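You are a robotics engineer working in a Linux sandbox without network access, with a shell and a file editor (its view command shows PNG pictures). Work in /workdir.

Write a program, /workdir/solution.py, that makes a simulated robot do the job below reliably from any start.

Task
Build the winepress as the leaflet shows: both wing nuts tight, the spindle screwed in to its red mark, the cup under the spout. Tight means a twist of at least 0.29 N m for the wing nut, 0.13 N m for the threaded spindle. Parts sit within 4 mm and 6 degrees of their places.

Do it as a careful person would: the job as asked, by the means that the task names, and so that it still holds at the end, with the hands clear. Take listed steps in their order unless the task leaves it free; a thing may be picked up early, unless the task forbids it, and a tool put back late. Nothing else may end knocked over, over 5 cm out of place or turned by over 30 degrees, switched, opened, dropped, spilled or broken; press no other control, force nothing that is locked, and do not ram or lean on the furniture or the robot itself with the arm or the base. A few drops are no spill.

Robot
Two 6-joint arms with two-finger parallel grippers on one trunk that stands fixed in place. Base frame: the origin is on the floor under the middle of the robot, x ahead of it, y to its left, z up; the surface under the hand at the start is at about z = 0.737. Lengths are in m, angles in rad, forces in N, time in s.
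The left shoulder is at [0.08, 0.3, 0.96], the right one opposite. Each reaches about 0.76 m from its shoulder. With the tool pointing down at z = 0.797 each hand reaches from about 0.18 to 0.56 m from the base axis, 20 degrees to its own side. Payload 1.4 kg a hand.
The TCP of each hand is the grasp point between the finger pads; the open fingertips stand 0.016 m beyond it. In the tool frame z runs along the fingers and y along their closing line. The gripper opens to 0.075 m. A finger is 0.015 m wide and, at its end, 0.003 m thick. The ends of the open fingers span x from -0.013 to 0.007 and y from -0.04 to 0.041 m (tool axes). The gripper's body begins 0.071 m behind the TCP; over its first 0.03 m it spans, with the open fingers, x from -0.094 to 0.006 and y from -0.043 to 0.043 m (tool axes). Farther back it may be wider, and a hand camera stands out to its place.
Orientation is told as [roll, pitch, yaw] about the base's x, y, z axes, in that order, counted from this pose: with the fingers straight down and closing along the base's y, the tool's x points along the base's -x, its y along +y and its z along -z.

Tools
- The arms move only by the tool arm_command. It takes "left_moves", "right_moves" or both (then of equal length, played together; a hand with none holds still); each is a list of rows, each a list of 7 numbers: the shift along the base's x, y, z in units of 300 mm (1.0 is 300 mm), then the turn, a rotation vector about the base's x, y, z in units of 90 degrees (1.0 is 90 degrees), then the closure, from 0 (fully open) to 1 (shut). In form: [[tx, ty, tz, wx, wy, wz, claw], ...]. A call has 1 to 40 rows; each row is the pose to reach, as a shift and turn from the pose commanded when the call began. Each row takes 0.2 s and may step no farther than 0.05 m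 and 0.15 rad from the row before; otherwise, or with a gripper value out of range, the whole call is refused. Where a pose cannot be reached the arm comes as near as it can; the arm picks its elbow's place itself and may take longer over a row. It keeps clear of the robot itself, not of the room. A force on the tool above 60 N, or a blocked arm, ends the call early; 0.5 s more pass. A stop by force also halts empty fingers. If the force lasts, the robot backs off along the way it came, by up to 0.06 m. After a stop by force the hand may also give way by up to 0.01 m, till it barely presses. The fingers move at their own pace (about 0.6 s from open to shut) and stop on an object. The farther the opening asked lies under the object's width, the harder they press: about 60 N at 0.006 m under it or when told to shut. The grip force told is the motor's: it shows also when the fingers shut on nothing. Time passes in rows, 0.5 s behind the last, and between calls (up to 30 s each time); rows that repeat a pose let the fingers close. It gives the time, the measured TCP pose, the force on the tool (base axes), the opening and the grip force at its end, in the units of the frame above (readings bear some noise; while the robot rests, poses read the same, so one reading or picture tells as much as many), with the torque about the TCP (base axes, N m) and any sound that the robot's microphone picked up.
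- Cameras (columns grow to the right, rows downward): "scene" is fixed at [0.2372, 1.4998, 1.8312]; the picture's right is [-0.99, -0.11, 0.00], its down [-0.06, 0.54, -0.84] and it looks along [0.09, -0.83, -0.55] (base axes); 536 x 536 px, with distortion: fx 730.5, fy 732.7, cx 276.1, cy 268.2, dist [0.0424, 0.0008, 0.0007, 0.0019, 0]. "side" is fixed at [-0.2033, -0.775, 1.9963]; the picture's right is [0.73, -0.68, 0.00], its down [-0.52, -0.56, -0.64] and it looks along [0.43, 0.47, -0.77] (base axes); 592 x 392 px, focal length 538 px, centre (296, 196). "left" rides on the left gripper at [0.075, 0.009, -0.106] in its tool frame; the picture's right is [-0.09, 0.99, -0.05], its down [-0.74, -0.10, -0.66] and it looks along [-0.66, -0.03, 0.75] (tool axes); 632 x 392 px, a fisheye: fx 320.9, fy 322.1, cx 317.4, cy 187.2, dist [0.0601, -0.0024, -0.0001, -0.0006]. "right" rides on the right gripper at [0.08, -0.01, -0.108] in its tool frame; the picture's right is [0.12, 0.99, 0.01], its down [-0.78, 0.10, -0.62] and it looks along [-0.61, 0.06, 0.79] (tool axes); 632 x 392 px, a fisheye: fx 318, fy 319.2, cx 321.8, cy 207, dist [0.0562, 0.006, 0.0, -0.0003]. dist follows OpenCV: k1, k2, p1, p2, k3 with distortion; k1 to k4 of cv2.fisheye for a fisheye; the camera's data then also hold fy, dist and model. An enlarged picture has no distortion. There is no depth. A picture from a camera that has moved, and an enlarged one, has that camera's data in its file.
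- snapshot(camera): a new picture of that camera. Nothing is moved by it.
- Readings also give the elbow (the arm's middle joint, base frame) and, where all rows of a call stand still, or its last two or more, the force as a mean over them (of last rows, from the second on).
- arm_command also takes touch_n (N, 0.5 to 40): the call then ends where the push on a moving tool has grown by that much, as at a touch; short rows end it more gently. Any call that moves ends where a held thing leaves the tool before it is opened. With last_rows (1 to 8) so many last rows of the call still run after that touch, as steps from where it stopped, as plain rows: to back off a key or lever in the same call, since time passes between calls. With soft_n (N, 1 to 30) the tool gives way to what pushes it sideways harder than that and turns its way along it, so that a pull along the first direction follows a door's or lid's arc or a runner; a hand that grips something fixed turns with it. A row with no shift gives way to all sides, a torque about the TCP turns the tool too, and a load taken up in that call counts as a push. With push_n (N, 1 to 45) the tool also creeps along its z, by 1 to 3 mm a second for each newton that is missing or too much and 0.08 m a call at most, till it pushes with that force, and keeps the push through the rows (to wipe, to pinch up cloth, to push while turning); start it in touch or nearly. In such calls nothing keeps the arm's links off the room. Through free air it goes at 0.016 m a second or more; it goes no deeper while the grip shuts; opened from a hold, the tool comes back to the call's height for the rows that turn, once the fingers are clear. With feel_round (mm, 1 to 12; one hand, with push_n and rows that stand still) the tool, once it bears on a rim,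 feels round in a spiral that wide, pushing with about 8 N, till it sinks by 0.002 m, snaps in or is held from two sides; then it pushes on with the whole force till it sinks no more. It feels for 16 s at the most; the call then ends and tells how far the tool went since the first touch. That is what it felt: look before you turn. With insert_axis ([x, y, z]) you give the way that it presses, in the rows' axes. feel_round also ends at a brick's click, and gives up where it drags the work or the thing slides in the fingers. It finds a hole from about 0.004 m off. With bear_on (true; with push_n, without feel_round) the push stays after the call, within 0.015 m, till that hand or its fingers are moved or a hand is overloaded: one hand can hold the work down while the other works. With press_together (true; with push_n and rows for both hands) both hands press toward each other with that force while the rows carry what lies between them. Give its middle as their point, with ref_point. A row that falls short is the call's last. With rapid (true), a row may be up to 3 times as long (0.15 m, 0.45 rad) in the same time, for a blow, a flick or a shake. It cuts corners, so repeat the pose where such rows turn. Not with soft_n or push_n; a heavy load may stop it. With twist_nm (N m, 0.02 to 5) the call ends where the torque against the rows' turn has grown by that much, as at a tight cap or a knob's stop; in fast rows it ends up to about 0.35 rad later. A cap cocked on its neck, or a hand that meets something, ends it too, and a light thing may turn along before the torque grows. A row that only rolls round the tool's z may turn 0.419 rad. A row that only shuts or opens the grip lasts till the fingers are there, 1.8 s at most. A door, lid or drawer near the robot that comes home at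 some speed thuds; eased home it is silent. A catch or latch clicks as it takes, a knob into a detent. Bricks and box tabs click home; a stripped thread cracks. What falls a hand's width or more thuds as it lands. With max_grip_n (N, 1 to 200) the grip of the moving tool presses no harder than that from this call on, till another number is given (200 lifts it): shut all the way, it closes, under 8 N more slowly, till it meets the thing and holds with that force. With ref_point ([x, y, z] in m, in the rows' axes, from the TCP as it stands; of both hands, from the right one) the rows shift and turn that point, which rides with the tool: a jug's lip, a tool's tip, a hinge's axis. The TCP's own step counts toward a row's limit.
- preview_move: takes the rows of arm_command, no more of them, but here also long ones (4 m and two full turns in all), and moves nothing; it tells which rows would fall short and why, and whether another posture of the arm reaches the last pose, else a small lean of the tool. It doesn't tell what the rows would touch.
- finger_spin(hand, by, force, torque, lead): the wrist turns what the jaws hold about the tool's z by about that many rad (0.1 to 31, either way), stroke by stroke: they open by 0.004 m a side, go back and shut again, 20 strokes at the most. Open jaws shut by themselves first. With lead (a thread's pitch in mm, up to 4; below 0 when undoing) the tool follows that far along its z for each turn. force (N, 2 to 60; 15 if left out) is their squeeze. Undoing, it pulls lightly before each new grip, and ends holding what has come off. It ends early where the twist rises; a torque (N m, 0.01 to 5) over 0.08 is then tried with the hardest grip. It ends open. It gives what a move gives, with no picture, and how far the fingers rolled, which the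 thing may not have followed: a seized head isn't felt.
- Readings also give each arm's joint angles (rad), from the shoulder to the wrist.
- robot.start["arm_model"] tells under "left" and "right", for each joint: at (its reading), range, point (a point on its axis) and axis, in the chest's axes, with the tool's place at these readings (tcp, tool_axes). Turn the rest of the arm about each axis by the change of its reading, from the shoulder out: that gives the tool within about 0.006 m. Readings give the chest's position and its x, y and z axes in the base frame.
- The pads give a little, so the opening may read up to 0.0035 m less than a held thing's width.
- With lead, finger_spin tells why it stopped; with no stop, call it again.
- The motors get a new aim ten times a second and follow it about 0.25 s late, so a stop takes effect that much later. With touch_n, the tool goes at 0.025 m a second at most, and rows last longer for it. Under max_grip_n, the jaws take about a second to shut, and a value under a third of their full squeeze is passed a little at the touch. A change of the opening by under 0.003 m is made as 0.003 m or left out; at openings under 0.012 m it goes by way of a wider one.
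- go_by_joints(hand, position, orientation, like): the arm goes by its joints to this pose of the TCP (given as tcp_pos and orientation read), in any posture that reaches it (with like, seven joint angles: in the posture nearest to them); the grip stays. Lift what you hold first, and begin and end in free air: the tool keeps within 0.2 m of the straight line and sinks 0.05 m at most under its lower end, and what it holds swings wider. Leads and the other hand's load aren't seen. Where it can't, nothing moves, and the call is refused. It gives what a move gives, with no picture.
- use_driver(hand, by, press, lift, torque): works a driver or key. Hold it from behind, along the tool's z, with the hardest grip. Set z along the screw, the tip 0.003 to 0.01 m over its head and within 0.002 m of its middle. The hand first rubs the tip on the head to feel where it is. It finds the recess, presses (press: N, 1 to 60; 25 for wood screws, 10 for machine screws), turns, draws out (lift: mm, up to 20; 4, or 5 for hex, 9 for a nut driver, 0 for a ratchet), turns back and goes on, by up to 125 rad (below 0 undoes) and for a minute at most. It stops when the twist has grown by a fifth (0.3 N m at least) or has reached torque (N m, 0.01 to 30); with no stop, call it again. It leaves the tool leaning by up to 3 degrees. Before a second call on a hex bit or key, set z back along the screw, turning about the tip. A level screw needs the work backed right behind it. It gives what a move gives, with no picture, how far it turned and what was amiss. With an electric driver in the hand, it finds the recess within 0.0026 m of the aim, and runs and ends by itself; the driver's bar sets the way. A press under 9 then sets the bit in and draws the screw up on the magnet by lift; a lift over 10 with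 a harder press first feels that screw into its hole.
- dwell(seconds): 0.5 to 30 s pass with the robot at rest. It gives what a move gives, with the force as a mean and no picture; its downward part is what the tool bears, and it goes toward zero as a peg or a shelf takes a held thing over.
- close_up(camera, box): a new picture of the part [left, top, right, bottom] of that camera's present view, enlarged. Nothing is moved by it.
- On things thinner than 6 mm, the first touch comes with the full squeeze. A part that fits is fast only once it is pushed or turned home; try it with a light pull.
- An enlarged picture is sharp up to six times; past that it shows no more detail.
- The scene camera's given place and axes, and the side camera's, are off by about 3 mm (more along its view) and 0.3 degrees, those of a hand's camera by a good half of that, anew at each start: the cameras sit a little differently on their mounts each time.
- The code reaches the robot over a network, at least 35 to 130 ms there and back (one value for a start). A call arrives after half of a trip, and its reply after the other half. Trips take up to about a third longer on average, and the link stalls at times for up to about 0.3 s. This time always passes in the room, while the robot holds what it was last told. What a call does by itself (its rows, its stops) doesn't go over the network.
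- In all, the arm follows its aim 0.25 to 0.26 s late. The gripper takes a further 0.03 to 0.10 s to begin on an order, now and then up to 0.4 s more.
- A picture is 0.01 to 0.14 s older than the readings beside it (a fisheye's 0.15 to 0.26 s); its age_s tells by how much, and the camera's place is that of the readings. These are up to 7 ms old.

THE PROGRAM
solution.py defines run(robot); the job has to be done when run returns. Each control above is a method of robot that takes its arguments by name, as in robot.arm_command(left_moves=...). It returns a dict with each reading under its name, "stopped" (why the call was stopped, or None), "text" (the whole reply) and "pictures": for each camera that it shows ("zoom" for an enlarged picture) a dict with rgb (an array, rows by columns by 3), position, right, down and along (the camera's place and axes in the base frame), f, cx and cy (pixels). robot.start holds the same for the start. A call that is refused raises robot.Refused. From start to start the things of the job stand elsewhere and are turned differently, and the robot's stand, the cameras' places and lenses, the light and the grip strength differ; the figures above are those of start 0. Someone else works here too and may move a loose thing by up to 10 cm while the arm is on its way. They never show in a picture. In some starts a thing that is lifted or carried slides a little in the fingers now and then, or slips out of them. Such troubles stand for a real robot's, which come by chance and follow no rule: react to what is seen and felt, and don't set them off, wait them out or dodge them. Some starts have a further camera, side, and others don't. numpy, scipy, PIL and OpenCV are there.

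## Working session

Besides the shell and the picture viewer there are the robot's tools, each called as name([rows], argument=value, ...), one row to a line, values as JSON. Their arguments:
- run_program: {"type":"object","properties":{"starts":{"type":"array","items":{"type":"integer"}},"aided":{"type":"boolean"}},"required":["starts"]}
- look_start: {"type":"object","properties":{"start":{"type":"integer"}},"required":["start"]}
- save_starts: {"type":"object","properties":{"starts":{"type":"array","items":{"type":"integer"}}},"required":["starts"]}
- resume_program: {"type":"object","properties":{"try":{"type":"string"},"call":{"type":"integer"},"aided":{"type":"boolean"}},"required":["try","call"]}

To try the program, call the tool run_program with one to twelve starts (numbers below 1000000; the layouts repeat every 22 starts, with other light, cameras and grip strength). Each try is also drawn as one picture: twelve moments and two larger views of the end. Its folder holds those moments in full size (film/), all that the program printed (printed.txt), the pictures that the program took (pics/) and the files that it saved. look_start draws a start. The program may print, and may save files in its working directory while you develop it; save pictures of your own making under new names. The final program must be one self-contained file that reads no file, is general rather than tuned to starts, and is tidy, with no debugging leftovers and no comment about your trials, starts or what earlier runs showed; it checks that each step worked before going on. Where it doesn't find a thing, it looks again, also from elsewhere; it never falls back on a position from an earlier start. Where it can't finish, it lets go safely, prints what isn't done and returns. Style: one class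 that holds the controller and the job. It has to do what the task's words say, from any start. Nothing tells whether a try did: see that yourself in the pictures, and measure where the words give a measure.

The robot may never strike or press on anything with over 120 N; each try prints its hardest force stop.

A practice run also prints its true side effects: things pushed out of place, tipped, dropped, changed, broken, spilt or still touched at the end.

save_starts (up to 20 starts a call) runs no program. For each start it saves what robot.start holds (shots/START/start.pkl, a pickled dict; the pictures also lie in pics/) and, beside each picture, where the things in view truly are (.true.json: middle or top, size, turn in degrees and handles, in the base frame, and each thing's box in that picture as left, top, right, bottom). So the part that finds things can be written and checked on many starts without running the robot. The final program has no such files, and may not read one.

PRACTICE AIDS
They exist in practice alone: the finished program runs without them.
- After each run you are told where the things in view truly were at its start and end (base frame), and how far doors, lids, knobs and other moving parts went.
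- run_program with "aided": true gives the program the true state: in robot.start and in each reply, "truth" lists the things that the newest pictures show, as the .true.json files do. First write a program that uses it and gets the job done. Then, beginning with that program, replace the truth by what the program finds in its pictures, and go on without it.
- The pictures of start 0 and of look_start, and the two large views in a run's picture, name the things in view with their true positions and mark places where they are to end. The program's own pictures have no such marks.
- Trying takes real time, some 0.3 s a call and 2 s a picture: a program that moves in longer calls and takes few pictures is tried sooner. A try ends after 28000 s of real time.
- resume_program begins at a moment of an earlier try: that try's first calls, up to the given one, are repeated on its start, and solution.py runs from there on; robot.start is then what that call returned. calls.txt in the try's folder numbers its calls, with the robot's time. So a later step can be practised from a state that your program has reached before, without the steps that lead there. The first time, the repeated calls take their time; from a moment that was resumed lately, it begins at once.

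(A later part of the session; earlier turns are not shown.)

```bash
cd /workdir && cat src/75_placing.py src/90_job.py
```

```text
    # ------------------------------------------------------------ putting parts in place

    def watch(self, arm, points, tools):
        """Places the other arm's camera to see the points with this hand at its first pose, and clear of all of them."""
        other, middle, best = self.other(arm), np.mean(points, 0), (-math.inf, None)
        working, *swept = [arm.balls(arm.solve(tool), arm.opening) for tool in [*tools, arm.hand.pose]]
        own = unit((tools[0] @ arm.mount)[:3, 3] - middle)
        poses = [other.hand.pose] + [other.stance(middle, -other.side * azimuth * DEG, dip * DEG, far)
                                     for azimuth in range(0, 121, 15) for dip in (18, 30, 42, 54) for far in (0.32, 0.38)]
        for hand in poses:
            camera, strain = hand @ other.mount, self.strain(other, [hand], other.opening)
            local, rays = carry(inv(camera), points), unit(points - camera[:3, 3])
            if strain < math.inf:
                scene = [thing for thing in self.things if thing is not arm.held] + [Body("hand", other.hand.shape, hand)]
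                seen = cast(scene, camera[:3, 3], rays)[0] > norm(local, axis=1) - 0.012
                seen &= other.camera.inside(other.camera.lens(local), 15)
                seen &= np.all(norm(np.cross(rays[:, None], working[:, :3] - camera[:3, 3]), axis=-1) > working[:, 3], 1)
                joints = other.solve(hand)
                apart = min(other.apart(np.vstack([working, *swept]), joints) - 0.09,
                            self.gaps(other.balls(joints, other.opening)).min(), 0.03)
                score = (3 * seen.mean() + norm(np.cross(own, rays[0])) - 0.3 * strain + 60 * apart
                         - 2 * norm(local[0]) + 0.5 * (hand is poses[0]))
                best = max(best, (score, hand), key=lambda entry: entry[0])
        if best[1] is not poses[0]:
            self.travel(other, best[1])
            self.get_bearings(other)

    def inspect(self, arm, doubts, reach=0.004, sure=0.42):
        """Fits a part at the press, and what else is in doubt, to enlarged views from both hands; tells how well."""
        part = next(iter(doubts))
        views = [self.shoot(each, part.middle - 0.01 * UP, part.radius + 0.025) for each in (arm, self.other(arm))]
        marks = [thing for thing in self.fitted("foot ring") + self.fitted("beam") + [self.press] if thing not in doubts]
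        return self.look(views, doubts, marks, reach, sure)

    def line_up(self, arm, gate):
        """Brings the held part, by sight, to just above a frame on its path."""
        part, base = arm.held, gate.parent
        within = 0.7 * MM + 0.005 * part.radius
        for attempt in range(6):
            doubts = {part: self.in_hand(arm, 0.25 if attempt else 0.6)}
            if base is not self.press:
                doubts[base] = level_spread(base, 0.5, 0.3, 0.05)
            if self.inspect(arm, doubts, 0.003 if attempt else 0.006) < 0.25:
                raise Failed(f"the {part.name} is not seen in the hand")
            goal = shifted(gate.pose, 0.003 * UP)
            error = offset(part.pose, goal)
            self.note("line up", tw(error))
            if norm(error[3:]) > 0.5:
                raise Failed(f"the {part.name} has turned in the fingers")
            if math.hypot(*error[:2], 0.4 * error[2], 0.5 * part.radius * norm(error[3:])) < within * (1 + 0.15 * attempt):
                return
            self.settle(arm, self.hand_for(arm, goal), 0.8 * within)

    def seek(self, arm, gate):
        """Lowers the held part past a frame at which it may catch, feeling about if it does; tells whether it passed."""
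        part = arm.held
        aim = self.hand_for(arm, shifted(gate.pose, -0.0065 * UP))
        self.slide(arm, aim, 0.0015)
        circle = [0.0015 * np.array([math.cos(angle), math.sin(angle), 0]) for angle in np.linspace(0, 2 * PI, 7)]
        for attempt in range(7):
            if attempt % 2:
                self.inspect(arm, {part: self.in_hand(arm, 0.4)})
            error = part.at - gate.at
            self.note("seek", tw(offset(gate.pose, part.pose)), arm.force)
            if error[2] < -0.004 or norm(error[:2]) > 0.0035:
                return error[2] < -0.004
            aim = shifted(aim, -0.6 * error * [1, 1, 0] - 0.0005 * UP)
            self.play(arm, [arm.solve(shifted(aim, step)) for step in circle + [0]])
        return False

    def misplacement(self, part, seat):
        """The shift and turn from a seat to a part, less the turns that do not matter."""
        yaw = heading((inv(seat.pose) @ part.pose)[:3, 0])
        return offset(seat.pose, part.pose @ turn(z=wrap(yaw, PI) * (part.name in ("foot ring", "beam")) - yaw))

    def sits(self, part, seat, above=0.0):
        """Whether a part is at its seat, or at most so far above it."""
        error = self.misplacement(part, seat)
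        self.note("seat", tw(error)) if norm(error[:3]) < 0.03 else None
        return (norm(error[:2]) < (2.8 if part.name == "cup" else 5) * MM and -0.01 < error[2] < above + 2.5 * MM
                and norm(error[3:]) < 5.5 * DEG)

    def lower(self, arm, path):
        """Takes the held part from above its path down to its seat at the path's end."""
        part, above = arm.held, arm.grip.above * MM
        for _ in range(5):
            for gate, onward in zip(path, path[1:]):
                self.line_up(arm, gate)
                drop = gate.at[2] - onward.at[2]
                if drop > 0.004 and not self.seek(arm, gate):
                    break
                height = above - 0.004 if onward is path[-1] else 0.003 + 0.05 * drop
                self.slide(arm, self.hand_for(arm, shifted(onward.pose, height * UP)), 0.003 + 0.04 * drop)
            else:
                self.inspect(arm, {part: self.in_hand(arm, 0.4)})
                if self.sits(part, path[-1], above + 0.002):
                    return
            path = path[path.index(gate):]
            self.slide(arm, self.hand_for(arm, shifted(gate.pose, 0.005 * UP)), 0.003)
        raise Failed(f"the {part.name} does not go into its place")

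    def put(self, arm, path):
        """Puts the held part into the press along a path of frames, lets go and sees that it sits."""
        part, seat, threaded = arm.held, path[-1], arm.held.name in THREADS
        start = self.hand_for(arm, shifted(path[0].pose, 0.014 * UP))
        end = self.hand_for(arm, shifted(seat.pose, arm.grip.above * MM * UP))
        tools = [start, end, swung(end, seat.at, -FIRST_TURN * threaded)]
        for joints in map(arm.solve, tools):
            if arm.slack(joints) < -0.04 or self.gaps(arm.balls(joints, arm.opening), [part]).min() < -0.003:
                raise Failed(f"the {part.name} sits askew in the fingers")
        skin = part.skin(path[0].pose)
        self.travel(arm, start)
        self.watch(arm, np.r_[[path[0].at], skin[::len(skin) // 12 + 1]], tools)
        self.lower(arm, path)
        if threaded:
            self.start_thread(arm, seat)
            part.attach(self.press)
            self.release(arm, 15)
        else:
            self.release(arm, 8 if part.name == "cup" else 4)
            part.local = shifted(part.pose, (seat.at - part.at) * UP)
            if self.inspect(arm, {part: spread(2, 2)}, 0.006) < 0.3 or not self.sits(part, seat):
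                raise Failed(f"the {part.name} does not sit in its place")
    # ------------------------------------------------------------ the job

    def install(self, parts, *path):
        """Puts one of the parts into the press along a path of frames, unless one sits there already; returns that part."""
        seat = path[-1]
        part = next((part for part in parts if self.sits(part, seat)), None)
        if not part:
            move = self.fetch(parts, path)
            self.put(move.arm, [Body("gate", None, gate.local @ move.end, gate.parent) for gate in path])
            part = move.part
        part.attach(self.press)
        if part.name not in THREADS:
            play = np.array([1, 1, 0, 0, 0, 1]) * (part.name not in ("beam", "stave"))
            part.local = inv(self.press.pose) @ nudged(seat.pose, play * self.misplacement(part, seat))
        return part

    def fitted(self, name):
        return [part for part in self.named(name) if part.parent is self.press]

    def set_foot_ring(self):
        self.install(self.loose("foot ring"), *[self.press.spot(0, 0, z, PI / 2) for z in (STUD_TOP, CONE_TOP, TRAY_TOP)])

    def set_stave(self, number):
        """Fills a slot, the far ones first; if that takes a grip for which the rack leaves no room, by way of a nearer slot."""
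        foot = self.fitted("foot ring")[0]
        slot, *others = [[foot.spot(*slot_frame(k)[:2, 3], z, k * 36 * DEG) for z in (FOOT_HEIGHT, SLOT_FLOOR)]
                         for k in (5, 4, 6, 3, 7, 2, 8, 1, 9, 0)[number:]]
        if self.standing_in(slot):
            return
        staves = [stave for other in others for stave in self.standing_in(other)] or self.loose("stave")
        ends = self.ways_to_seat(staves[0], slot)
        least, relay = self.plan(staves, ends).strain, None
        for other in others * bool(least > 3.5 and staves[0].parent is not self.press):
            onward = self.ways_to_lift(staves[0], other[1].pose, ends)
            if onward:
                strain = (min(onward[way][0] + ends[way][0] for way in onward)
                          + self.plan(staves, self.ways_to_seat(staves[0], other)).strain)
                least, relay = (strain, other) if strain < least else (least, relay)
        self.install([self.install(staves, *relay)] if relay else staves, *slot)

    def standing_in(self, slot):
        """The stave in a slot, as a list; it is taken to stand square there."""
        staves = [stave for stave in self.named("stave") if norm(stave.middle - slot[1].point(stave.shape.middle)) < 0.006]
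        for stave in staves:
            stave.parent, stave.local = self.press, inv(self.press.pose) @ slot[1].pose
        return staves

    def set_top_ring(self):
        tops = SLOT_FLOOR + STAVE_LENGTH
        self.install(self.loose("top ring"), *[self.fitted("foot ring")[0].spot(0, 0, z) for z in (tops, tops - GROOVE)])

    def set_plate(self):
        foot, top = self.fitted("foot ring")[0], self.fitted("top ring")[0]
        self.install(self.loose("plate"), top.spot(0, 0, TOP_HEIGHT), foot.spot(0, 0, FOOT_HEIGHT), foot.spot(0, 0, 0))

    def set_beam(self):
        self.install(self.loose("beam"), *[self.press.spot(0, 0, z, PI / 2) for z in (STUD_TOP, SHOULDER)])

    def set_screw(self, name, y, top, taken, home):
        """Starts a threaded part, unless it is on its thread already, and screws it home."""
        top, taken, home = [self.press.spot(0, y, z) for z in (top, taken, home)]
        started = [part for part in self.fitted(name) if norm(part.at - home.at) < 0.03]
        self.tighten(started[0] if started else self.install(self.loose(name), top, taken), home)

    def set_nut(self, side):
        self.set_screw("wing nut", side * POST_Y, STUD_TOP, STUD_TOP - 6, SHOULDER + BEAM_HEIGHT)

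    def set_spindle(self):
        bush = SHOULDER + BUSH_TOP
        self.set_screw("spindle", 0, bush, bush - 10, bush - RED_MARK)

    def set_cup(self):
        self.install(self.loose("cup"), *[self.press.spot(x, 0, BOARD_TOP) for x in (CUP_X - 24, CUP_X, CUP_X)])

    def steps(self):
        return [("find the parts", self.survey), ("set the foot ring", self.set_foot_ring),
                *[(f"set stave {k + 1}", functools.partial(self.set_stave, k)) for k in range(10)],
                ("set the top ring", self.set_top_ring), ("set the plate", self.set_plate), ("set the beam", self.set_beam),
                ("tighten the left wing nut", lambda: self.set_nut(1)), ("tighten the right wing nut", lambda: self.set_nut(-1)),
                ("screw in the spindle", self.set_spindle), ("set the cup", self.set_cup)]

    def withdraw(self):
        """Lays down what a hand holds, and takes both hands clear."""
        for arm in sorted(self.arms, key=lambda arm: (bool(arm.held), arm.hand.at[2])):
            if arm.held:
                spots = itertools.chain([arm.lay] * int(arm.lay[2, 3] < self.table.at[2] + 0.015), self.free_spots(arm.held, arm.lay))
                ways = ((spot, self.ways_to_lift(arm.held, spot, [(arm, arm.grip)])) for spot in spots)
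                moves = (Move(strain + 3 * norm(spot[:3, 3] - arm.held.at), end=spot @ spin)
                         for spot, way in ways for strain, spin in way.values())
                move = min(itertools.islice(moves, 30), default=None)
                if not move:
                    raise Failed(f"no room to lay the {arm.held.name} down")
                self.lay_down(arm, move.end)
            elif arm.grips or arm.squeeze > 3:
                self.open(arm, arm.opening + 0.014)
            self.rest(arm, 0.4)

    def build(self):
        """Takes the steps in their order; after a setback it withdraws, looks over the table and tries again."""
        steps, setbacks = self.steps() + [("take the hands clear", self.withdraw)], 0
        while steps and setbacks < 8:
            what, step = steps[0]
            try:
                if setbacks:
                    self.withdraw()
                    self.survey()
                if not (setbacks and step == self.survey):
                    step()
                self.note("DONE", what)
                steps, setbacks = steps[1:], 0
            except (Failed, self.robot.Refused) as trouble:
                print(f"Trying to {what}: {trouble}.")
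                setbacks += 1
        if steps:
            with contextlib.suppress(Failed, self.robot.Refused):
                self.withdraw()
            print("Not done: " + ", ".join(what for what, _ in steps) + ".")


def run(robot):
    Builder(robot).build()
```

```bash
cd /workdir && cat src/60_seeing.py src/70_handling.py
```

```text
    # ------------------------------------------------------------ finding things

    @property
    def scene(self):
        return self.things + [self.table]

    def place_views(self, shots, reads):
        """Fits each of the survey's (arm, view) shots to the press on its own; returns the views that show it."""
        press, good = self.press, []
        shown = [len(patches(view, [press], self.scene)[0]) / norm(view.eye - press.at) for _, view in shots]
        beliefs = [(arm.errors, arm.doubt, arm.read) for arm in self.arms]
        for k in list(np.argsort(shown)[::-1]) * 2:
            arm, view = shots[k]
            if view not in good:
                arm.stand_at(reads[k])
                hand, wide = view.carrier, arm.hand_doubt() + spread(7, 1)
                hand.local = arm.hand.pose
                score = align([view], [press], hand, wide, self.scene, 9)
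                if score > 0.4 and matched(fit([(view, press)], [hand], [wide], self.scene, 0.012)[0]) > 0.42:
                    good.append(view)
                    arm.learn(hand.local, spread(6, 0.7))
        for arm, (errors, doubt, read) in zip(self.arms, beliefs):
            arm.believe(errors, doubt)
            arm.stand_at(read)
        return good

    def register(self, shots):
        """Finds the press in the survey's shots, and with it the table, the kit's size and the arms' errors."""
        views = [view for _, view in shots]
        hands = [view.carrier for view in views]
        reads = [hand.local for hand in hands]
        chart = Chart(views, self.table.at[2], [])
        chart.range = np.all(np.abs(chart.places[..., :2] - [0.52, 0]) < [0.25, 0.33], -1)
        for _, guess in chart.guesses("press", *rests("press", MM), MM, 8):
            self.press.local = guess
            for hand, read in zip(hands, reads):
                hand.local = read
            good = self.place_views(shots, reads)
            if len(good) >= len(views) / 2:
                break
            self.note("no press at", guess[:3, 3], len(good))
        else:
            raise Failed("the press was not found")
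        joints = [arm.inverse(read) for (arm, _), read in zip(shots, reads)]
        priors = [(arm.errors.copy(), arm.doubt.copy()) for arm in self.arms]
        for reach in (0.006, 0.005, 0.003):
            rows = [np.vstack([owner.influence(angles)[:, 6:] * (owner is arm) for (owner, _), angles in zip(shots, joints)])
                    for arm in self.arms]
            doubt = block_diag(*[spread(1.2, 0.3)] * len(views)) + sum(
                some @ prior[6:, 6:] @ some.T for some, (_, prior) in zip(rows, priors))
            back = sum(some @ (mean - arm.errors)[6:] for some, (mean, _), arm in zip(rows, priors, self.arms))
            believed = [arm.place(angles) for (arm, _), angles in zip(shots, joints)]
            outlines, _ = fit([(view, self.press) for view in good], [self.press] + hands,
                              [spread(30, [0.03, 0.03, 5]), doubt], self.scene, reach,
                              [self.press.local] + believed, np.r_[np.zeros(6), back, 0], 0.05, [self.press])
            seen = np.concatenate([offset(start, hand.local) for start, hand in zip(believed, hands)]) - back
            for arm, some, (mean, prior) in zip(self.arms, rows, priors):
                gain = prior[:, 6:] @ some.T @ np.linalg.inv(doubt + block_diag(*[spread(1, 0.2)] * len(views)))
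                arm.believe(mean + gain @ seen, prior)
        for arm, some in zip(self.arms, rows):
            arm.distrust(0.005)  # from here on the press is the datum, wherever it truly stands
            prior, noise = arm.doubt, block_diag(*[spread(1.6, 0.36)] * len(views))
            gain = prior[:, 6:] @ some.T @ np.linalg.inv(some @ prior[6:, 6:] @ some.T + noise)
            arm.believe(arm.errors, prior - 0.985 * gain @ some @ prior[6:])
        self.scale = self.press.scale
        self.note("press", len(good), self.press.at.round(3).tolist(), round(self.scale / MM, 3))

    def best_views(self, views, body, count=3):
        """The views that show most of a body from nearest by."""
        shown = [len(Outline(view, body, view.sees(self.scene + [body]), 150)) / norm(view.eye - body.middle) for view in views]
        return [views[k] for k in np.argsort(shown)[::-1][:count] if shown[k] > 0.3 * max(shown)]

    def appraise(self, part, views, least, fallen=False):
        """Fits a part, from about where it is put, to the views; tells how sure it is to be there (up to 2), if above the least."""
        views, scene = self.best_views(views, part), self.scene + [part]
        if not fallen and align(views, [part], part, level_spread(part, 5, min(25, 0.6 / part.radius)), scene, 5) < max(0.3, least - 0.8):
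            return 0.0
        views = [view.kept(view.carrier.pose) for view in views]
        outlines, _ = fit([(view, part) for view in views], [part] + [view.carrier for view in views],
                          [level_spread(part, 4, 8, 3 if fallen else 0.2)] + [spread(1.5, 0.01)] * len(views), scene, max(0.005, 0.05 * part.radius),
                          resize=0.05 * (part.name == "leaflet"), sized=[part])
        inside = min(thing.distance(0.8 * part.skin(part.pose) + 0.2 * part.middle).min() for thing in self.things)
        if len(outlines) <= fallen or inside < -0.002 - 0.03 * part.radius:
            return 0.0
        shown = max(len(outline) / len(Outline(outline.view, part, [part]))
                    * outline.view.inside(outline.view.project(part.skin(part.pose))).mean() for outline in outlines)
        weights = [len(outline) for outline in outlines]
        self.detail = (np.average([presence(outline.view, part, self.scene) for outline in outlines], weights=weights), matched(outlines), shown)  # dev
        return min(1.0, shown + 0.2) * (np.average([presence(outline.view, part, self.scene) for outline in outlines], weights=weights)
                                        + matched(outlines))

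    def find(self, name, views, chart, known=(), best=0.55):
        """Looks for a part in poses known from before, on the open table and then on other things; adds it to the things."""
        scale, found = 0.96 * MM if name == "leaflet" else self.scale, None
        guesses = [guess for rest in rests(name, scale) for guess in chart.guesses(name, rest, scale, 10)]
        guesses = [*known, *[guess for _, guess in sorted(guesses, key=lambda guess: -guess[0])[:12]]]
        scores = []  # dev
        for fallen in (False, True):
            if fallen:
                may_have = best < 1.2 and name in GRIPS and self.surveys > 1
                guesses = fallen_guesses(name, scale, views, self.scene, chart) if may_have else []
            for guess in guesses:
                part = Body(name, SHAPES[name], guess, scale=scale)
                if best < 1.3 or norm(part.middle - found.middle) < 0.015:
                    score = self.appraise(part, views, best, fallen) - 0.1 * fallen
                    score -= 0.2 * sum(missed == name and norm(place - part.middle) < 0.02 for missed, place in self.misses)
                    scores.append((score, part.middle))  # dev
                    if score > max(best, 0.75 * fallen):
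                        best, found = score, part
        if found:
            self.note(name, round(best, 2), round(max([s for s, at in scores if norm(at - found.middle) > 0.03] + [0]), 2), found.middle.round(3).tolist(), end="; ")
            self.things.append(found)
            chart.erase(chart.under(found, 0.008))
        return found

    def chart(self, views):
        """A chart of the table top within reach, less the things that are known."""
        chart = Chart(views, self.table.at[2], self.things)
        places = carry(inv(self.press.pose), chart.places)[..., :2]
        chart.erase(np.any((places < self.bounds[0] + [0, 0.03]) | (places > self.bounds[1] - 0.02), -1))
        chart.range = chart.open & (np.min([norm((chart.places - arm.base)[..., :2], axis=-1) for arm in self.arms], 0) < 0.92)
        for thing in self.things:
            cells = chart.under(thing, 0.004)
            chart.erase(cells)
            chart.range &= ~cells | (thing.name != "leaflet")
        return chart

    def find_fixtures(self, views):
        """Finds the table top, the leaflet and the rack with its staves."""
        top = carry(inv(self.press.pose), Chart(views, self.table.at[2], self.things).top())[:, :2]
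        (front, right), (back, left) = np.percentile(top, [0.2, 99.8], axis=0)
        self.bounds = np.array([[front, min(right, -left)], [back, max(left, -right)]])
        self.table.shape = Shape([box("green", *self.bounds.T / MM, (-30, 0))])
        chart = self.chart(views)
        rack = self.find("full rack", views, chart)
        if not rack:
            raise Failed("the rack was not found")
        rack.name, rack.shape = "rack", SHAPES["rack"]
        self.things += [Body("stave", SHAPES["stave"], pose(self.scale * np.array(place)), rack, self.scale)
                        for place in RACK_PLACES]

    def take_stock(self, views):
        """Finds anew all that lies loose on the table."""
        loose = [thing for thing in self.things if thing.parent is None and thing.name not in ("press", "rack", "leaflet")]
        self.things = [thing for thing in self.things if thing not in loose]
        for names in (("leaflet", "foot ring", "top ring", "beam", "plate"), ("block", "stave", "wing nut", "spindle", "cup")):
            chart = self.chart(views)
            for name in names:
                for _ in range(COUNTS.get(name, 1) - len(self.named(name))):
                    self.find(name, views, chart, [thing.pose for thing in loose if thing.name == name])

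    def true_mount(self, arm, views):
        """Corrects the camera's place on the hand by where it shows the fingers, open at the start and shut in the views."""
        fingers, start = Body("fingers"), self.robot.start
        pictures = [(start["pictures"][arm.name], start[arm.name + "_width"])] + [(view.picture, arm.opening) for view in views]
        pairs = [(View(picture, Body("camera"), arm.mount), Body("jaws", Shape(finger_solids(opening / MM)), parent=fingers))
                 for picture, opening in pictures]
        fit(pairs, [fingers], [spread(2, 0.1)], [], 0.005)
        arm.mount = inv(fingers.local) @ arm.mount
        for view in views + [arm.camera]:
            view.mount = arm.mount

    def survey(self):
        """Looks over the table with both hands' cameras, each time from somewhat other places."""
        first, shots = not self.named("rack"), []
        for arm in self.arms:
            self.rest(arm, 0.4)
            self.open(arm, 0.004)
        for arm in self.arms:
            for posture in ((0.4, 0, 1.76), (-0.15, 0, 1.76), (-0.75, 0.1, 1.55), (-0.5, 0.65, 0.8), (0.15, 0.65, 0.85)):
                swing, shoulder, elbow = posture + self.random.uniform(-0.1, 0.1, 3) * [2, 1, 1] * bool(self.surveys)
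                joints = np.array([arm.side * swing, shoulder, elbow, *self.REST[3:]])
                if first or self.gaps(arm.balls(joints, arm.opening)).min() > 0.025:
                    self.travel(arm, joints)
                    view = self.shoot(arm) if first else self.get_bearings(arm)
                    shots.append((arm, view.kept(arm.read if first else arm.hand.pose)))
            self.rest(arm)
            if not self.surveys:
                self.true_mount(arm, [view for owner, view in shots if owner is arm])
        self.surveys += 1
        if first:
            self.register(shots)
            self.find_fixtures([view for _, view in shots])
        self.take_stock([view for _, view in shots])

    def vantage(self, arm, part, aside):
        """A pose of the hand in which its camera sees a part from nearby, about this far round it from the arm's base."""
        others, skin, moves = [thing for thing in self.things if thing is not part], part.skin(part.pose), []
        for share, dip, far in itertools.product((0.2, 1, 1.8), range(35, 120, 10), (0.22, 0.26, 0.3, 0.36)):
            hand = arm.stance(part.middle, heading(part.middle - arm.base) + share * aside, dip * DEG, far)
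            eye = carry(hand, arm.mount[:3, 3])
            hidden = np.mean(cast(others, eye, unit(skin - eye))[0] < norm(skin - eye, axis=1) - 0.005)
            strain = self.strain(arm, [hand, shifted(hand, -0.015 * UP)], arm.opening)
            moves.append(Move(strain + 5 * far + 2 * hidden + 0.6 * abs(share - 1) + 0.004 * abs(dip - 55), end=hand))
        return min(moves).end

    def look_closer(self, part):
        """Finds a loose part anew, about where it is thought to be, in views from nearby; returns it."""
        arm, views = min(self.arms, key=lambda arm: norm(arm.base - part.middle)), []
        for aside in (-0.4, 0.4):
            self.travel(arm, self.vantage(arm, part, aside))
            views.append(self.get_bearings(arm).kept(arm.hand.pose))
        self.things.remove(part)
        chart = self.chart(views)
        chart.range &= norm(chart.places - part.middle, axis=-1) < 0.13
        found = self.find(part.name, views, chart, [part.pose], 0.8)
        if not found:
            self.misses.append((part.name, part.middle))
            raise Failed(f"the {part.name} is not seen from nearby")
        return found

    def named(self, name):
        return [thing for thing in self.things if thing.name == name]

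    # ------------------------------------------------------------ looking closely

    def shoot(self, arm, about=None, radius=0.0):
        """A new view from an arm's camera, enlarged to a ball about a point if one is given."""
        if about is None:
            picture = self.robot.snapshot(camera=arm.name)["pictures"][arm.name]
        else:
            lens = arm.camera
            half = np.clip(lens.focal[0] * radius / norm(about - lens.eye), 55, 190)
            middle = np.clip(lens.project(about), half, lens.size - half)
            picture = self.robot.close_up(camera=arm.name, box=[*map(float, np.r_[middle - half, middle + half])])
            picture = picture["pictures"]["zoom"]
        return View(picture, arm.hand, arm.mount)

    def look(self, views, doubts, marks=(), reach=0.005, sure=0.45):
        """Fits the hands, and the bodies within their doubts, to fresh views; the marks stand fast.

        Tells how well the first body fits, or if it is hidden the rest. Unless that is as good as sure, it is searched for farther afield."""
        hands, shown, tries = [arm.hand for arm in self.arms], [*doubts, *marks], []
        free, scene = hands + list(doubts), self.scene + hands
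        before = [body.local for body in free]
        spins = range(30, 180, 30) if shown[0].name in THREADS and shown[0].parent is self.press else []
        for wide, spin in [(0, 0), (1, 0), (2.5, 0)] + [(0, spin) for spin in spins]:
            first = [local @ turn(z=spin * DEG * (body is shown[0])) for body, local in zip(free, before)]
< truncated lines 239-251 >
...if tries[-1][0] >= max(t[0] for t in tries) else self.outlines  # dev
            if min(scores) > sure:
                break
        _, wide, score, left, poses = max(tries, key=lambda entry: entry[0])
        for body, local in zip(free, poses):
            body.local = local
        for arm, block in zip(self.arms, (slice(0, 6), slice(6, 12))):
            arm.distrust(2 * wide * MM)
            arm.learn(arm.hand.local, left=left[block, block])
        self.tries = [(round(t[2] * 100), round((t[0] - t[2] + 0.02 * t[1]) * 100)) for t in tries]  # dev
        return score

    def get_bearings(self, arm):
        """Finds anew where the hand is, from a full view of the press; returns the view."""
        view, wide = self.shoot(arm), arm.hand_doubt() + spread(3, 0.7)
        align([view], [self.press], arm.hand, wide, self.scene, 6)
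        outlines, left = fit([(view, self.press)], [arm.hand], [wide], self.scene, 0.006)
        if matched(outlines) > 0.35:
            arm.learn(arm.hand.local, left[:6, :6])
        arm.loosen(1.0)
        return view
    # ------------------------------------------------------------ choosing how to hold a part

    def ways_to_hold(self, part, path, seated=False, among=None):
        """For each arm and grip that can take the part through the poses of a path: the least strain, and the part's turn."""
        found, saved = {}, (part.parent, part.local)
        threaded = seated and part.name in THREADS
        for angle in np.linspace(0, 2 * PI, 24 if threaded else TURNS.get(part.name, 2), endpoint=False):
            frames = [frame @ turn(z=angle) for frame in path]
            part.parent, part.local = None, frames[-1]
            for arm, grip in itertools.product(self.arms, GRIPS[part.name]) if among is None else among:
                stages = frames[:-1] + [shifted(frames[-1], seated * grip.above * MM * UP)]
                stages += [frames[-1] @ turn(z=-FIRST_TURN)] * threaded
                tools = [stage @ grip.tool(self.scale) for stage in stages]
                strain = self.strain(arm, tools, grip.opening(self.scale, 3 if seated else 4.5), [part] * seated) + grip.cost
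                if strain < found.get((arm, grip), [math.inf])[0]:
                    found[arm, grip] = strain, turn(z=angle)
        part.parent, part.local = saved
        return found

    def ways_to_lift(self, part, frame, among=None):
        return self.ways_to_hold(part, [shifted(frame, 0.025 * UP), frame], among=among)

    def ways_to_seat(self, part, path):
        return self.ways_to_hold(part, [shifted(path[0].pose, 0.01 * UP), path[-1].pose], True)

    def plan(self, parts, ends):
        """The easiest move that takes one of the parts to its seat in one of the ways that serve there."""
        return min([Move(strain + ends[way][0], *way, part, part.pose @ spin, ends[way][1]) for part in parts
                    for way, (strain, spin) in self.ways_to_lift(part, part.pose, ends).items()], default=Move())

    def free_spots(self, part, like):
        """Poses, in random order, in which the part could lie on the table: as is usual, or as in the given one."""
        flats = list(rests(part.name, self.scale, True))
        if part.name != "stave":
            flats = [flats[0], min(flats, key=lambda rest: abs(rest[2, 2] - like[2, 2]))]
        points = np.c_[self.random.uniform(self.bounds[0] + 0.035, [0.1, self.bounds[1, 1]], (1500, 2)), np.zeros(1500)]
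        for point in carry(self.press.pose, points):
            frame = pose(point) @ turn(z=self.random.uniform(0, 2 * PI)) @ self.random.choice(flats)
            skin = part.skin(frame)
            if (abs(point[1]) < 0.5 and carry(inv(self.press.pose), skin)[:, 0].min() > self.bounds[0, 0]
                    and self.gaps(skin, [part, self.table]).min() > 0.018):
                yield frame

    def some(self, ways):
        """A few of the ways to hold a part, drawn by lot; the easier ones more often."""
        return sorted(ways, key=lambda way: ways[way][0] ** 2 * self.random.random())[:6]

    def stopover(self, part, starts, ends):
        """A move that lays the part down elsewhere; at best where it can be taken up in one of the ways of the ends."""
        moves, serving = [], 0
        for spot in itertools.islice(self.free_spots(part, part.pose), 1200 // TURNS.get(part.name, 2)):
            onward = [strain + ends[way][0] for way, (strain, _) in self.ways_to_lift(part, spot, self.some(ends)).items()]
            for way, (strain, spin) in self.ways_to_lift(part, spot, self.some(starts) * bool(onward or not serving)).items():
                cost = strain + starts[way][0] + min(onward, default=20) + 2 * norm(spot[:3, 3] - part.at)
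                moves.append(Move(cost, *way, part, part.pose @ starts[way][1], spot @ spin))
                serving += bool(onward)
            if serving > 40:
                break
        return min(moves, default=Move())

    def handover(self, part, starts, ends):
        """A move that holds the part up for the other arm to take it over in one of the ways of the ends."""
        moves = []
        for _ in range(800 // TURNS.get(part.name, 2)):
            spot = pose(self.random.uniform((0.35, -0.3, 0.9), (0.6, 0.3, 1.05))) @ turn(z=self.random.uniform(0, 2 * PI))
            if self.gaps(part.skin(spot), [part]).min() < 0.04:
                continue
            gives, takes = [self.ways_to_lift(part, spot, self.some(ways)) for ways in (starts, ends)]
            for give, take in itertools.product(gives, takes):
                first, second = [way[0].solve(spot @ ways[way][1] @ way[1].tool(self.scale)) for way, ways in ((give, gives), (take, takes))]
                apart = give[0].apart(take[0].balls(second, 0.04), first) if give[0] is not take[0] else 0
                if apart > 0.035:
                    cost = starts[give][0] + gives[give][0] + takes[take][0] + ends[take][0] + 0.1 / apart
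                    then = Move(cost, *take, part, spot @ takes[take][1], ends[take][1])
                    moves.append(Move(cost, *give, part, part.pose @ starts[give][1], spot @ gives[give][1], then))
        return min(moves, default=Move())

    def detour(self, part, ends):
        """The easiest move after which a part that cannot go straight to its seat can be held anew."""
        starts = self.ways_to_lift(part, part.pose, list(itertools.product(self.arms, GRIPS[part.name] + rough_grips(part))))
        if not (starts and ends):
            return Move()
        move = self.stopover(part, starts, ends)
        return min(move, self.handover(part, starts, ends)) if move.strain > 6 and "ring" in part.name else move

    # ------------------------------------------------------------ taking parts up and laying them down

    def in_hand(self, arm, loose=1.0):
        """Covariance of the held part's pose between the fingers."""
        pivot = np.clip(0.2 / arm.held.radius, 3, 10)
        return spread(np.array([2, 1.5, 2]) * loose, np.array([0.4, 1, 0.4]) * pivot * loose, inv(arm.held.local) @ pose(0.008 * UP))

    def sight(self, arm, part, doubt):
        """Finds a part, with what it stands in, within some millimetres of where it was last seen."""
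        base, doubts = part.parent if part.parent in self.things else part, {part: spread(0.3, 0.8)}
        group = [base] + [thing for thing in self.things if thing.parent is base]
        if base is not self.press:
            doubts[base] = level_spread(base, doubt, doubt / len(group) ** 0.5, 2 if base.parent else 0.2)
        marks = [thing for thing in self.things if thing in (self.press, *group) and thing not in doubts]
        if self.look([self.shoot(arm)], doubts, marks, doubt * MM, 0.55) < 0.42:
            self.misses.append((part.name, part.middle))
            part.attach(None)
            raise Failed(f"the {part.name} is not where it was")

    def pick(self, move):
        """Takes a part up and sees how it sits in the hand."""
        arm, grip, part = move.arm, move.grip, move.part
        part.local = part.local @ inv(part.pose) @ move.start
        tool = grip.tool(self.scale)
        back = unit(UP - (part.pose @ tool)[:3, 2])
        self.open(arm, grip.opening(self.scale))
        self.travel(arm, shifted(part.pose @ tool, 0.05 * back))
        self.sight(arm, part, 5)
        self.settle(arm, shifted(part.pose @ tool, 0.025 * back), 2 * MM, 1)
        self.sight(arm, part, 2.5)
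        goal = part.pose @ tool
        lowered = carry(goal, arm.hand.shape.corners * MM) - np.arange(0.25, 12, 0.5)[:, None, None] * MM * UP
        spare = 0.5 * MM * np.cumprod(self.gaps(lowered, [part]).min(1) > 0).sum()
        if grip.sink:  # the fingers' lowest corners go down to what the part lies on, right under the point that is gripped
            lean = np.clip(7 * goal[2, 0], -3.5, 3.5) * MM * unit(goal[:3, 0] * [1, 1, 0])
            goal = shifted(goal, lean - min(spare - 1.5 * MM, grip.sink * MM) * UP)
        self.settle(arm, goal, 1.2 * MM, 3)
        if norm(arm.lag) > 0.005:
            raise Failed(f"the fingers do not get around the {part.name}")
        if spare < grip.sink * MM:
            self.slide(arm, shifted(goal, -3 * MM * UP), 0.002)
        local = inv(arm.hand.pose) @ part.pose
        exact = grip.rough is None
        self.open(arm, exact * grip.width * self.scale - 0.01)
        self.note("closed", round(arm.opening / MM, 1), round(grip.width * self.scale / MM, 1), tw(offset(arm.hand.pose, part.pose @ tool)))
        if not (-4.5 * MM < arm.opening - grip.width * self.scale < 4.5 * MM if exact else arm.grips):
            raise Failed(f"the {part.name} is not properly between the fingers")
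        part.parent, part.local, arm.held, arm.grip, arm.lay = arm.hand, local, part, grip, move.start
        if self.other(arm).held:
            self.release(self.other(arm), 8)
            self.rest(self.other(arm))
        self.slide(arm, shifted(arm.hand.pose, 0.03 * UP), 0.007)
        if exact and self.look([self.shoot(arm)], {part: self.in_hand(arm)}, reach=0.008) < 0.3:
            raise Failed(f"the {part.name} is not seen in the hand")
        self.note("in hand", tw(offset(np.eye(4), part.local @ tool)))

    def hand_for(self, arm, frame):
        """The hand's pose that puts the held part at the frame."""
        return frame @ inv(arm.held.local)

    def release(self, arm, spare=4):
        """Lets go of the held part and backs off."""
        if norm(arm.lag) > 0.002:  # the arm first stops pressing
            self.play(arm, [arm.joints])
        if arm.held.parent is arm.hand:
            arm.held.attach(None)
        arm.held = None
        self.open(arm, arm.grip.opening(self.scale, spare))
        self.slide(arm, shifted(arm.hand.pose, 0.025 * unit(UP - arm.hand.pose[:3, 2])), 0.008)

    def lay_down(self, arm, frame):
        """Lays the held part on the table."""
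        part = arm.held
        self.travel(arm, self.hand_for(arm, shifted(frame, 0.025 * UP)))
        self.look([self.shoot(arm)], {part: self.in_hand(arm, 0.6)} if arm.grip.rough is None else {}, [self.press])
        self.settle(arm, self.hand_for(arm, shifted(frame, 0.008 * UP)), 1.5 * MM, 2)
        self.slide(arm, self.hand_for(arm, shifted(frame, -0.004 * UP)), 0.002)
        self.release(arm, 8)
        part.local = shifted(frame, (part.at - frame[:3, 3]) * [1, 1, 0])

    def draw_near(self, ring):
        """Hooks the fingertips into a ring that cannot be gripped where it lies, and draws it toward the robot."""
        moves = []
        for arm, tilt, roll, slant in itertools.product(self.arms, range(36, 61, 4), (-1, -0.5, 0, 0.5, 1), np.linspace(-0.8, 0.8, 9)):
            azimuth = heading(ring.at - arm.base)
            way = -rot((azimuth + slant) * UP)[:, 0]
            tip = ring.point(ring.shape.high * UP) + 36 * self.scale * way + 0.003 * UP
            tool = tool_pose(tip, azimuth, tilt * DEG) @ pose(-0.016 * UP) @ turn(z=roll)
            skin = np.vstack([ring.skin(shifted(ring.pose, far * way)) for far in (0.025, 0.05)])
            room = self.gaps(skin, [ring, self.table]).min()
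            strain = self.strain(arm, [shifted(tool, far * way - 0.008 * UP) for far in (0, 0.05)], 0, [ring])
            moves.append(Move(strain + 2 * abs(slant) + 0.03 * tilt - 150 * min(room, 0.015), arm, start=tool, end=shifted(tool, 0.055 * way)))
        move = min(moves)
        if move.strain == math.inf:
            raise Failed(f"the {ring.name} is out of reach")
        self.open(move.arm, 0)
        self.travel(move.arm, shifted(move.start @ pose(-0.02 * UP), 0.02 * UP))
        self.sight(move.arm, ring, 5)
        self.settle(move.arm, move.start, 2 * MM, 2)
        for tool, height in ((move.start, -0.011), (move.end, -0.011), (move.end, 0.02)):
            self.slide(move.arm, shifted(tool, height * UP), 0.005)
        ring.local = shifted(ring.local, 0.9 * (move.end - move.start)[:3, 3])

    def loose(self, name):
        """The parts of that name that are next in line: strays on the press, then those in the rack, then other strays."""
        parts = [part for part in self.named(name) if part.parent is not self.press]
        if not parts:
            raise Failed(f"no {name} is found")
        return ([part for part in parts if norm((part.middle - self.press.at)[:2]) < 0.11]
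                or [part for part in parts if part.parent] or parts)

    def fetch(self, parts, path):
        """Takes up one of the parts in a way that serves for its path into the press, if need be by way of other places."""
        name, ends = parts[0].name, self.ways_to_seat(parts[0], path)
        if name in ROUGH and not parts[0].parent:
            parts = [self.look_closer(self.plan(parts, ends).part or parts[0])]
        for stops in range(5):
            move, detour = self.plan(parts, ends), Move()
            if move.strain > 3.5 + 3 * stops:
                detour = next((each for each in (self.detour(part, ends) for part in parts) if each.arm), detour)
            self.note("plan", name, *[f"{m.strain:.1f} {m.arm.name} {m.grip.azimuth} {m.grip.tilt} {m.grip.above};" if m.arm else "-;" for m in (move, detour)])
            if move < detour:
                self.pick(move)
                return move
            if detour.then:
                self.pick(detour)
                self.travel(detour.arm, self.hand_for(detour.arm, detour.end))
                self.settle(detour.arm, self.hand_for(detour.arm, detour.end), 2 * MM, 2)
                self.pick(detour.then)
                return detour.then
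            if detour.arm:
                self.pick(detour)
                self.lay_down(detour.arm, detour.end)
            elif ends and "ring" in name:
                self.draw_near(parts[0])
            else:
                break
            parts = [self.look_closer(detour.part or parts[0])]
        raise Failed(f"no way to take the {name} to its place")
```

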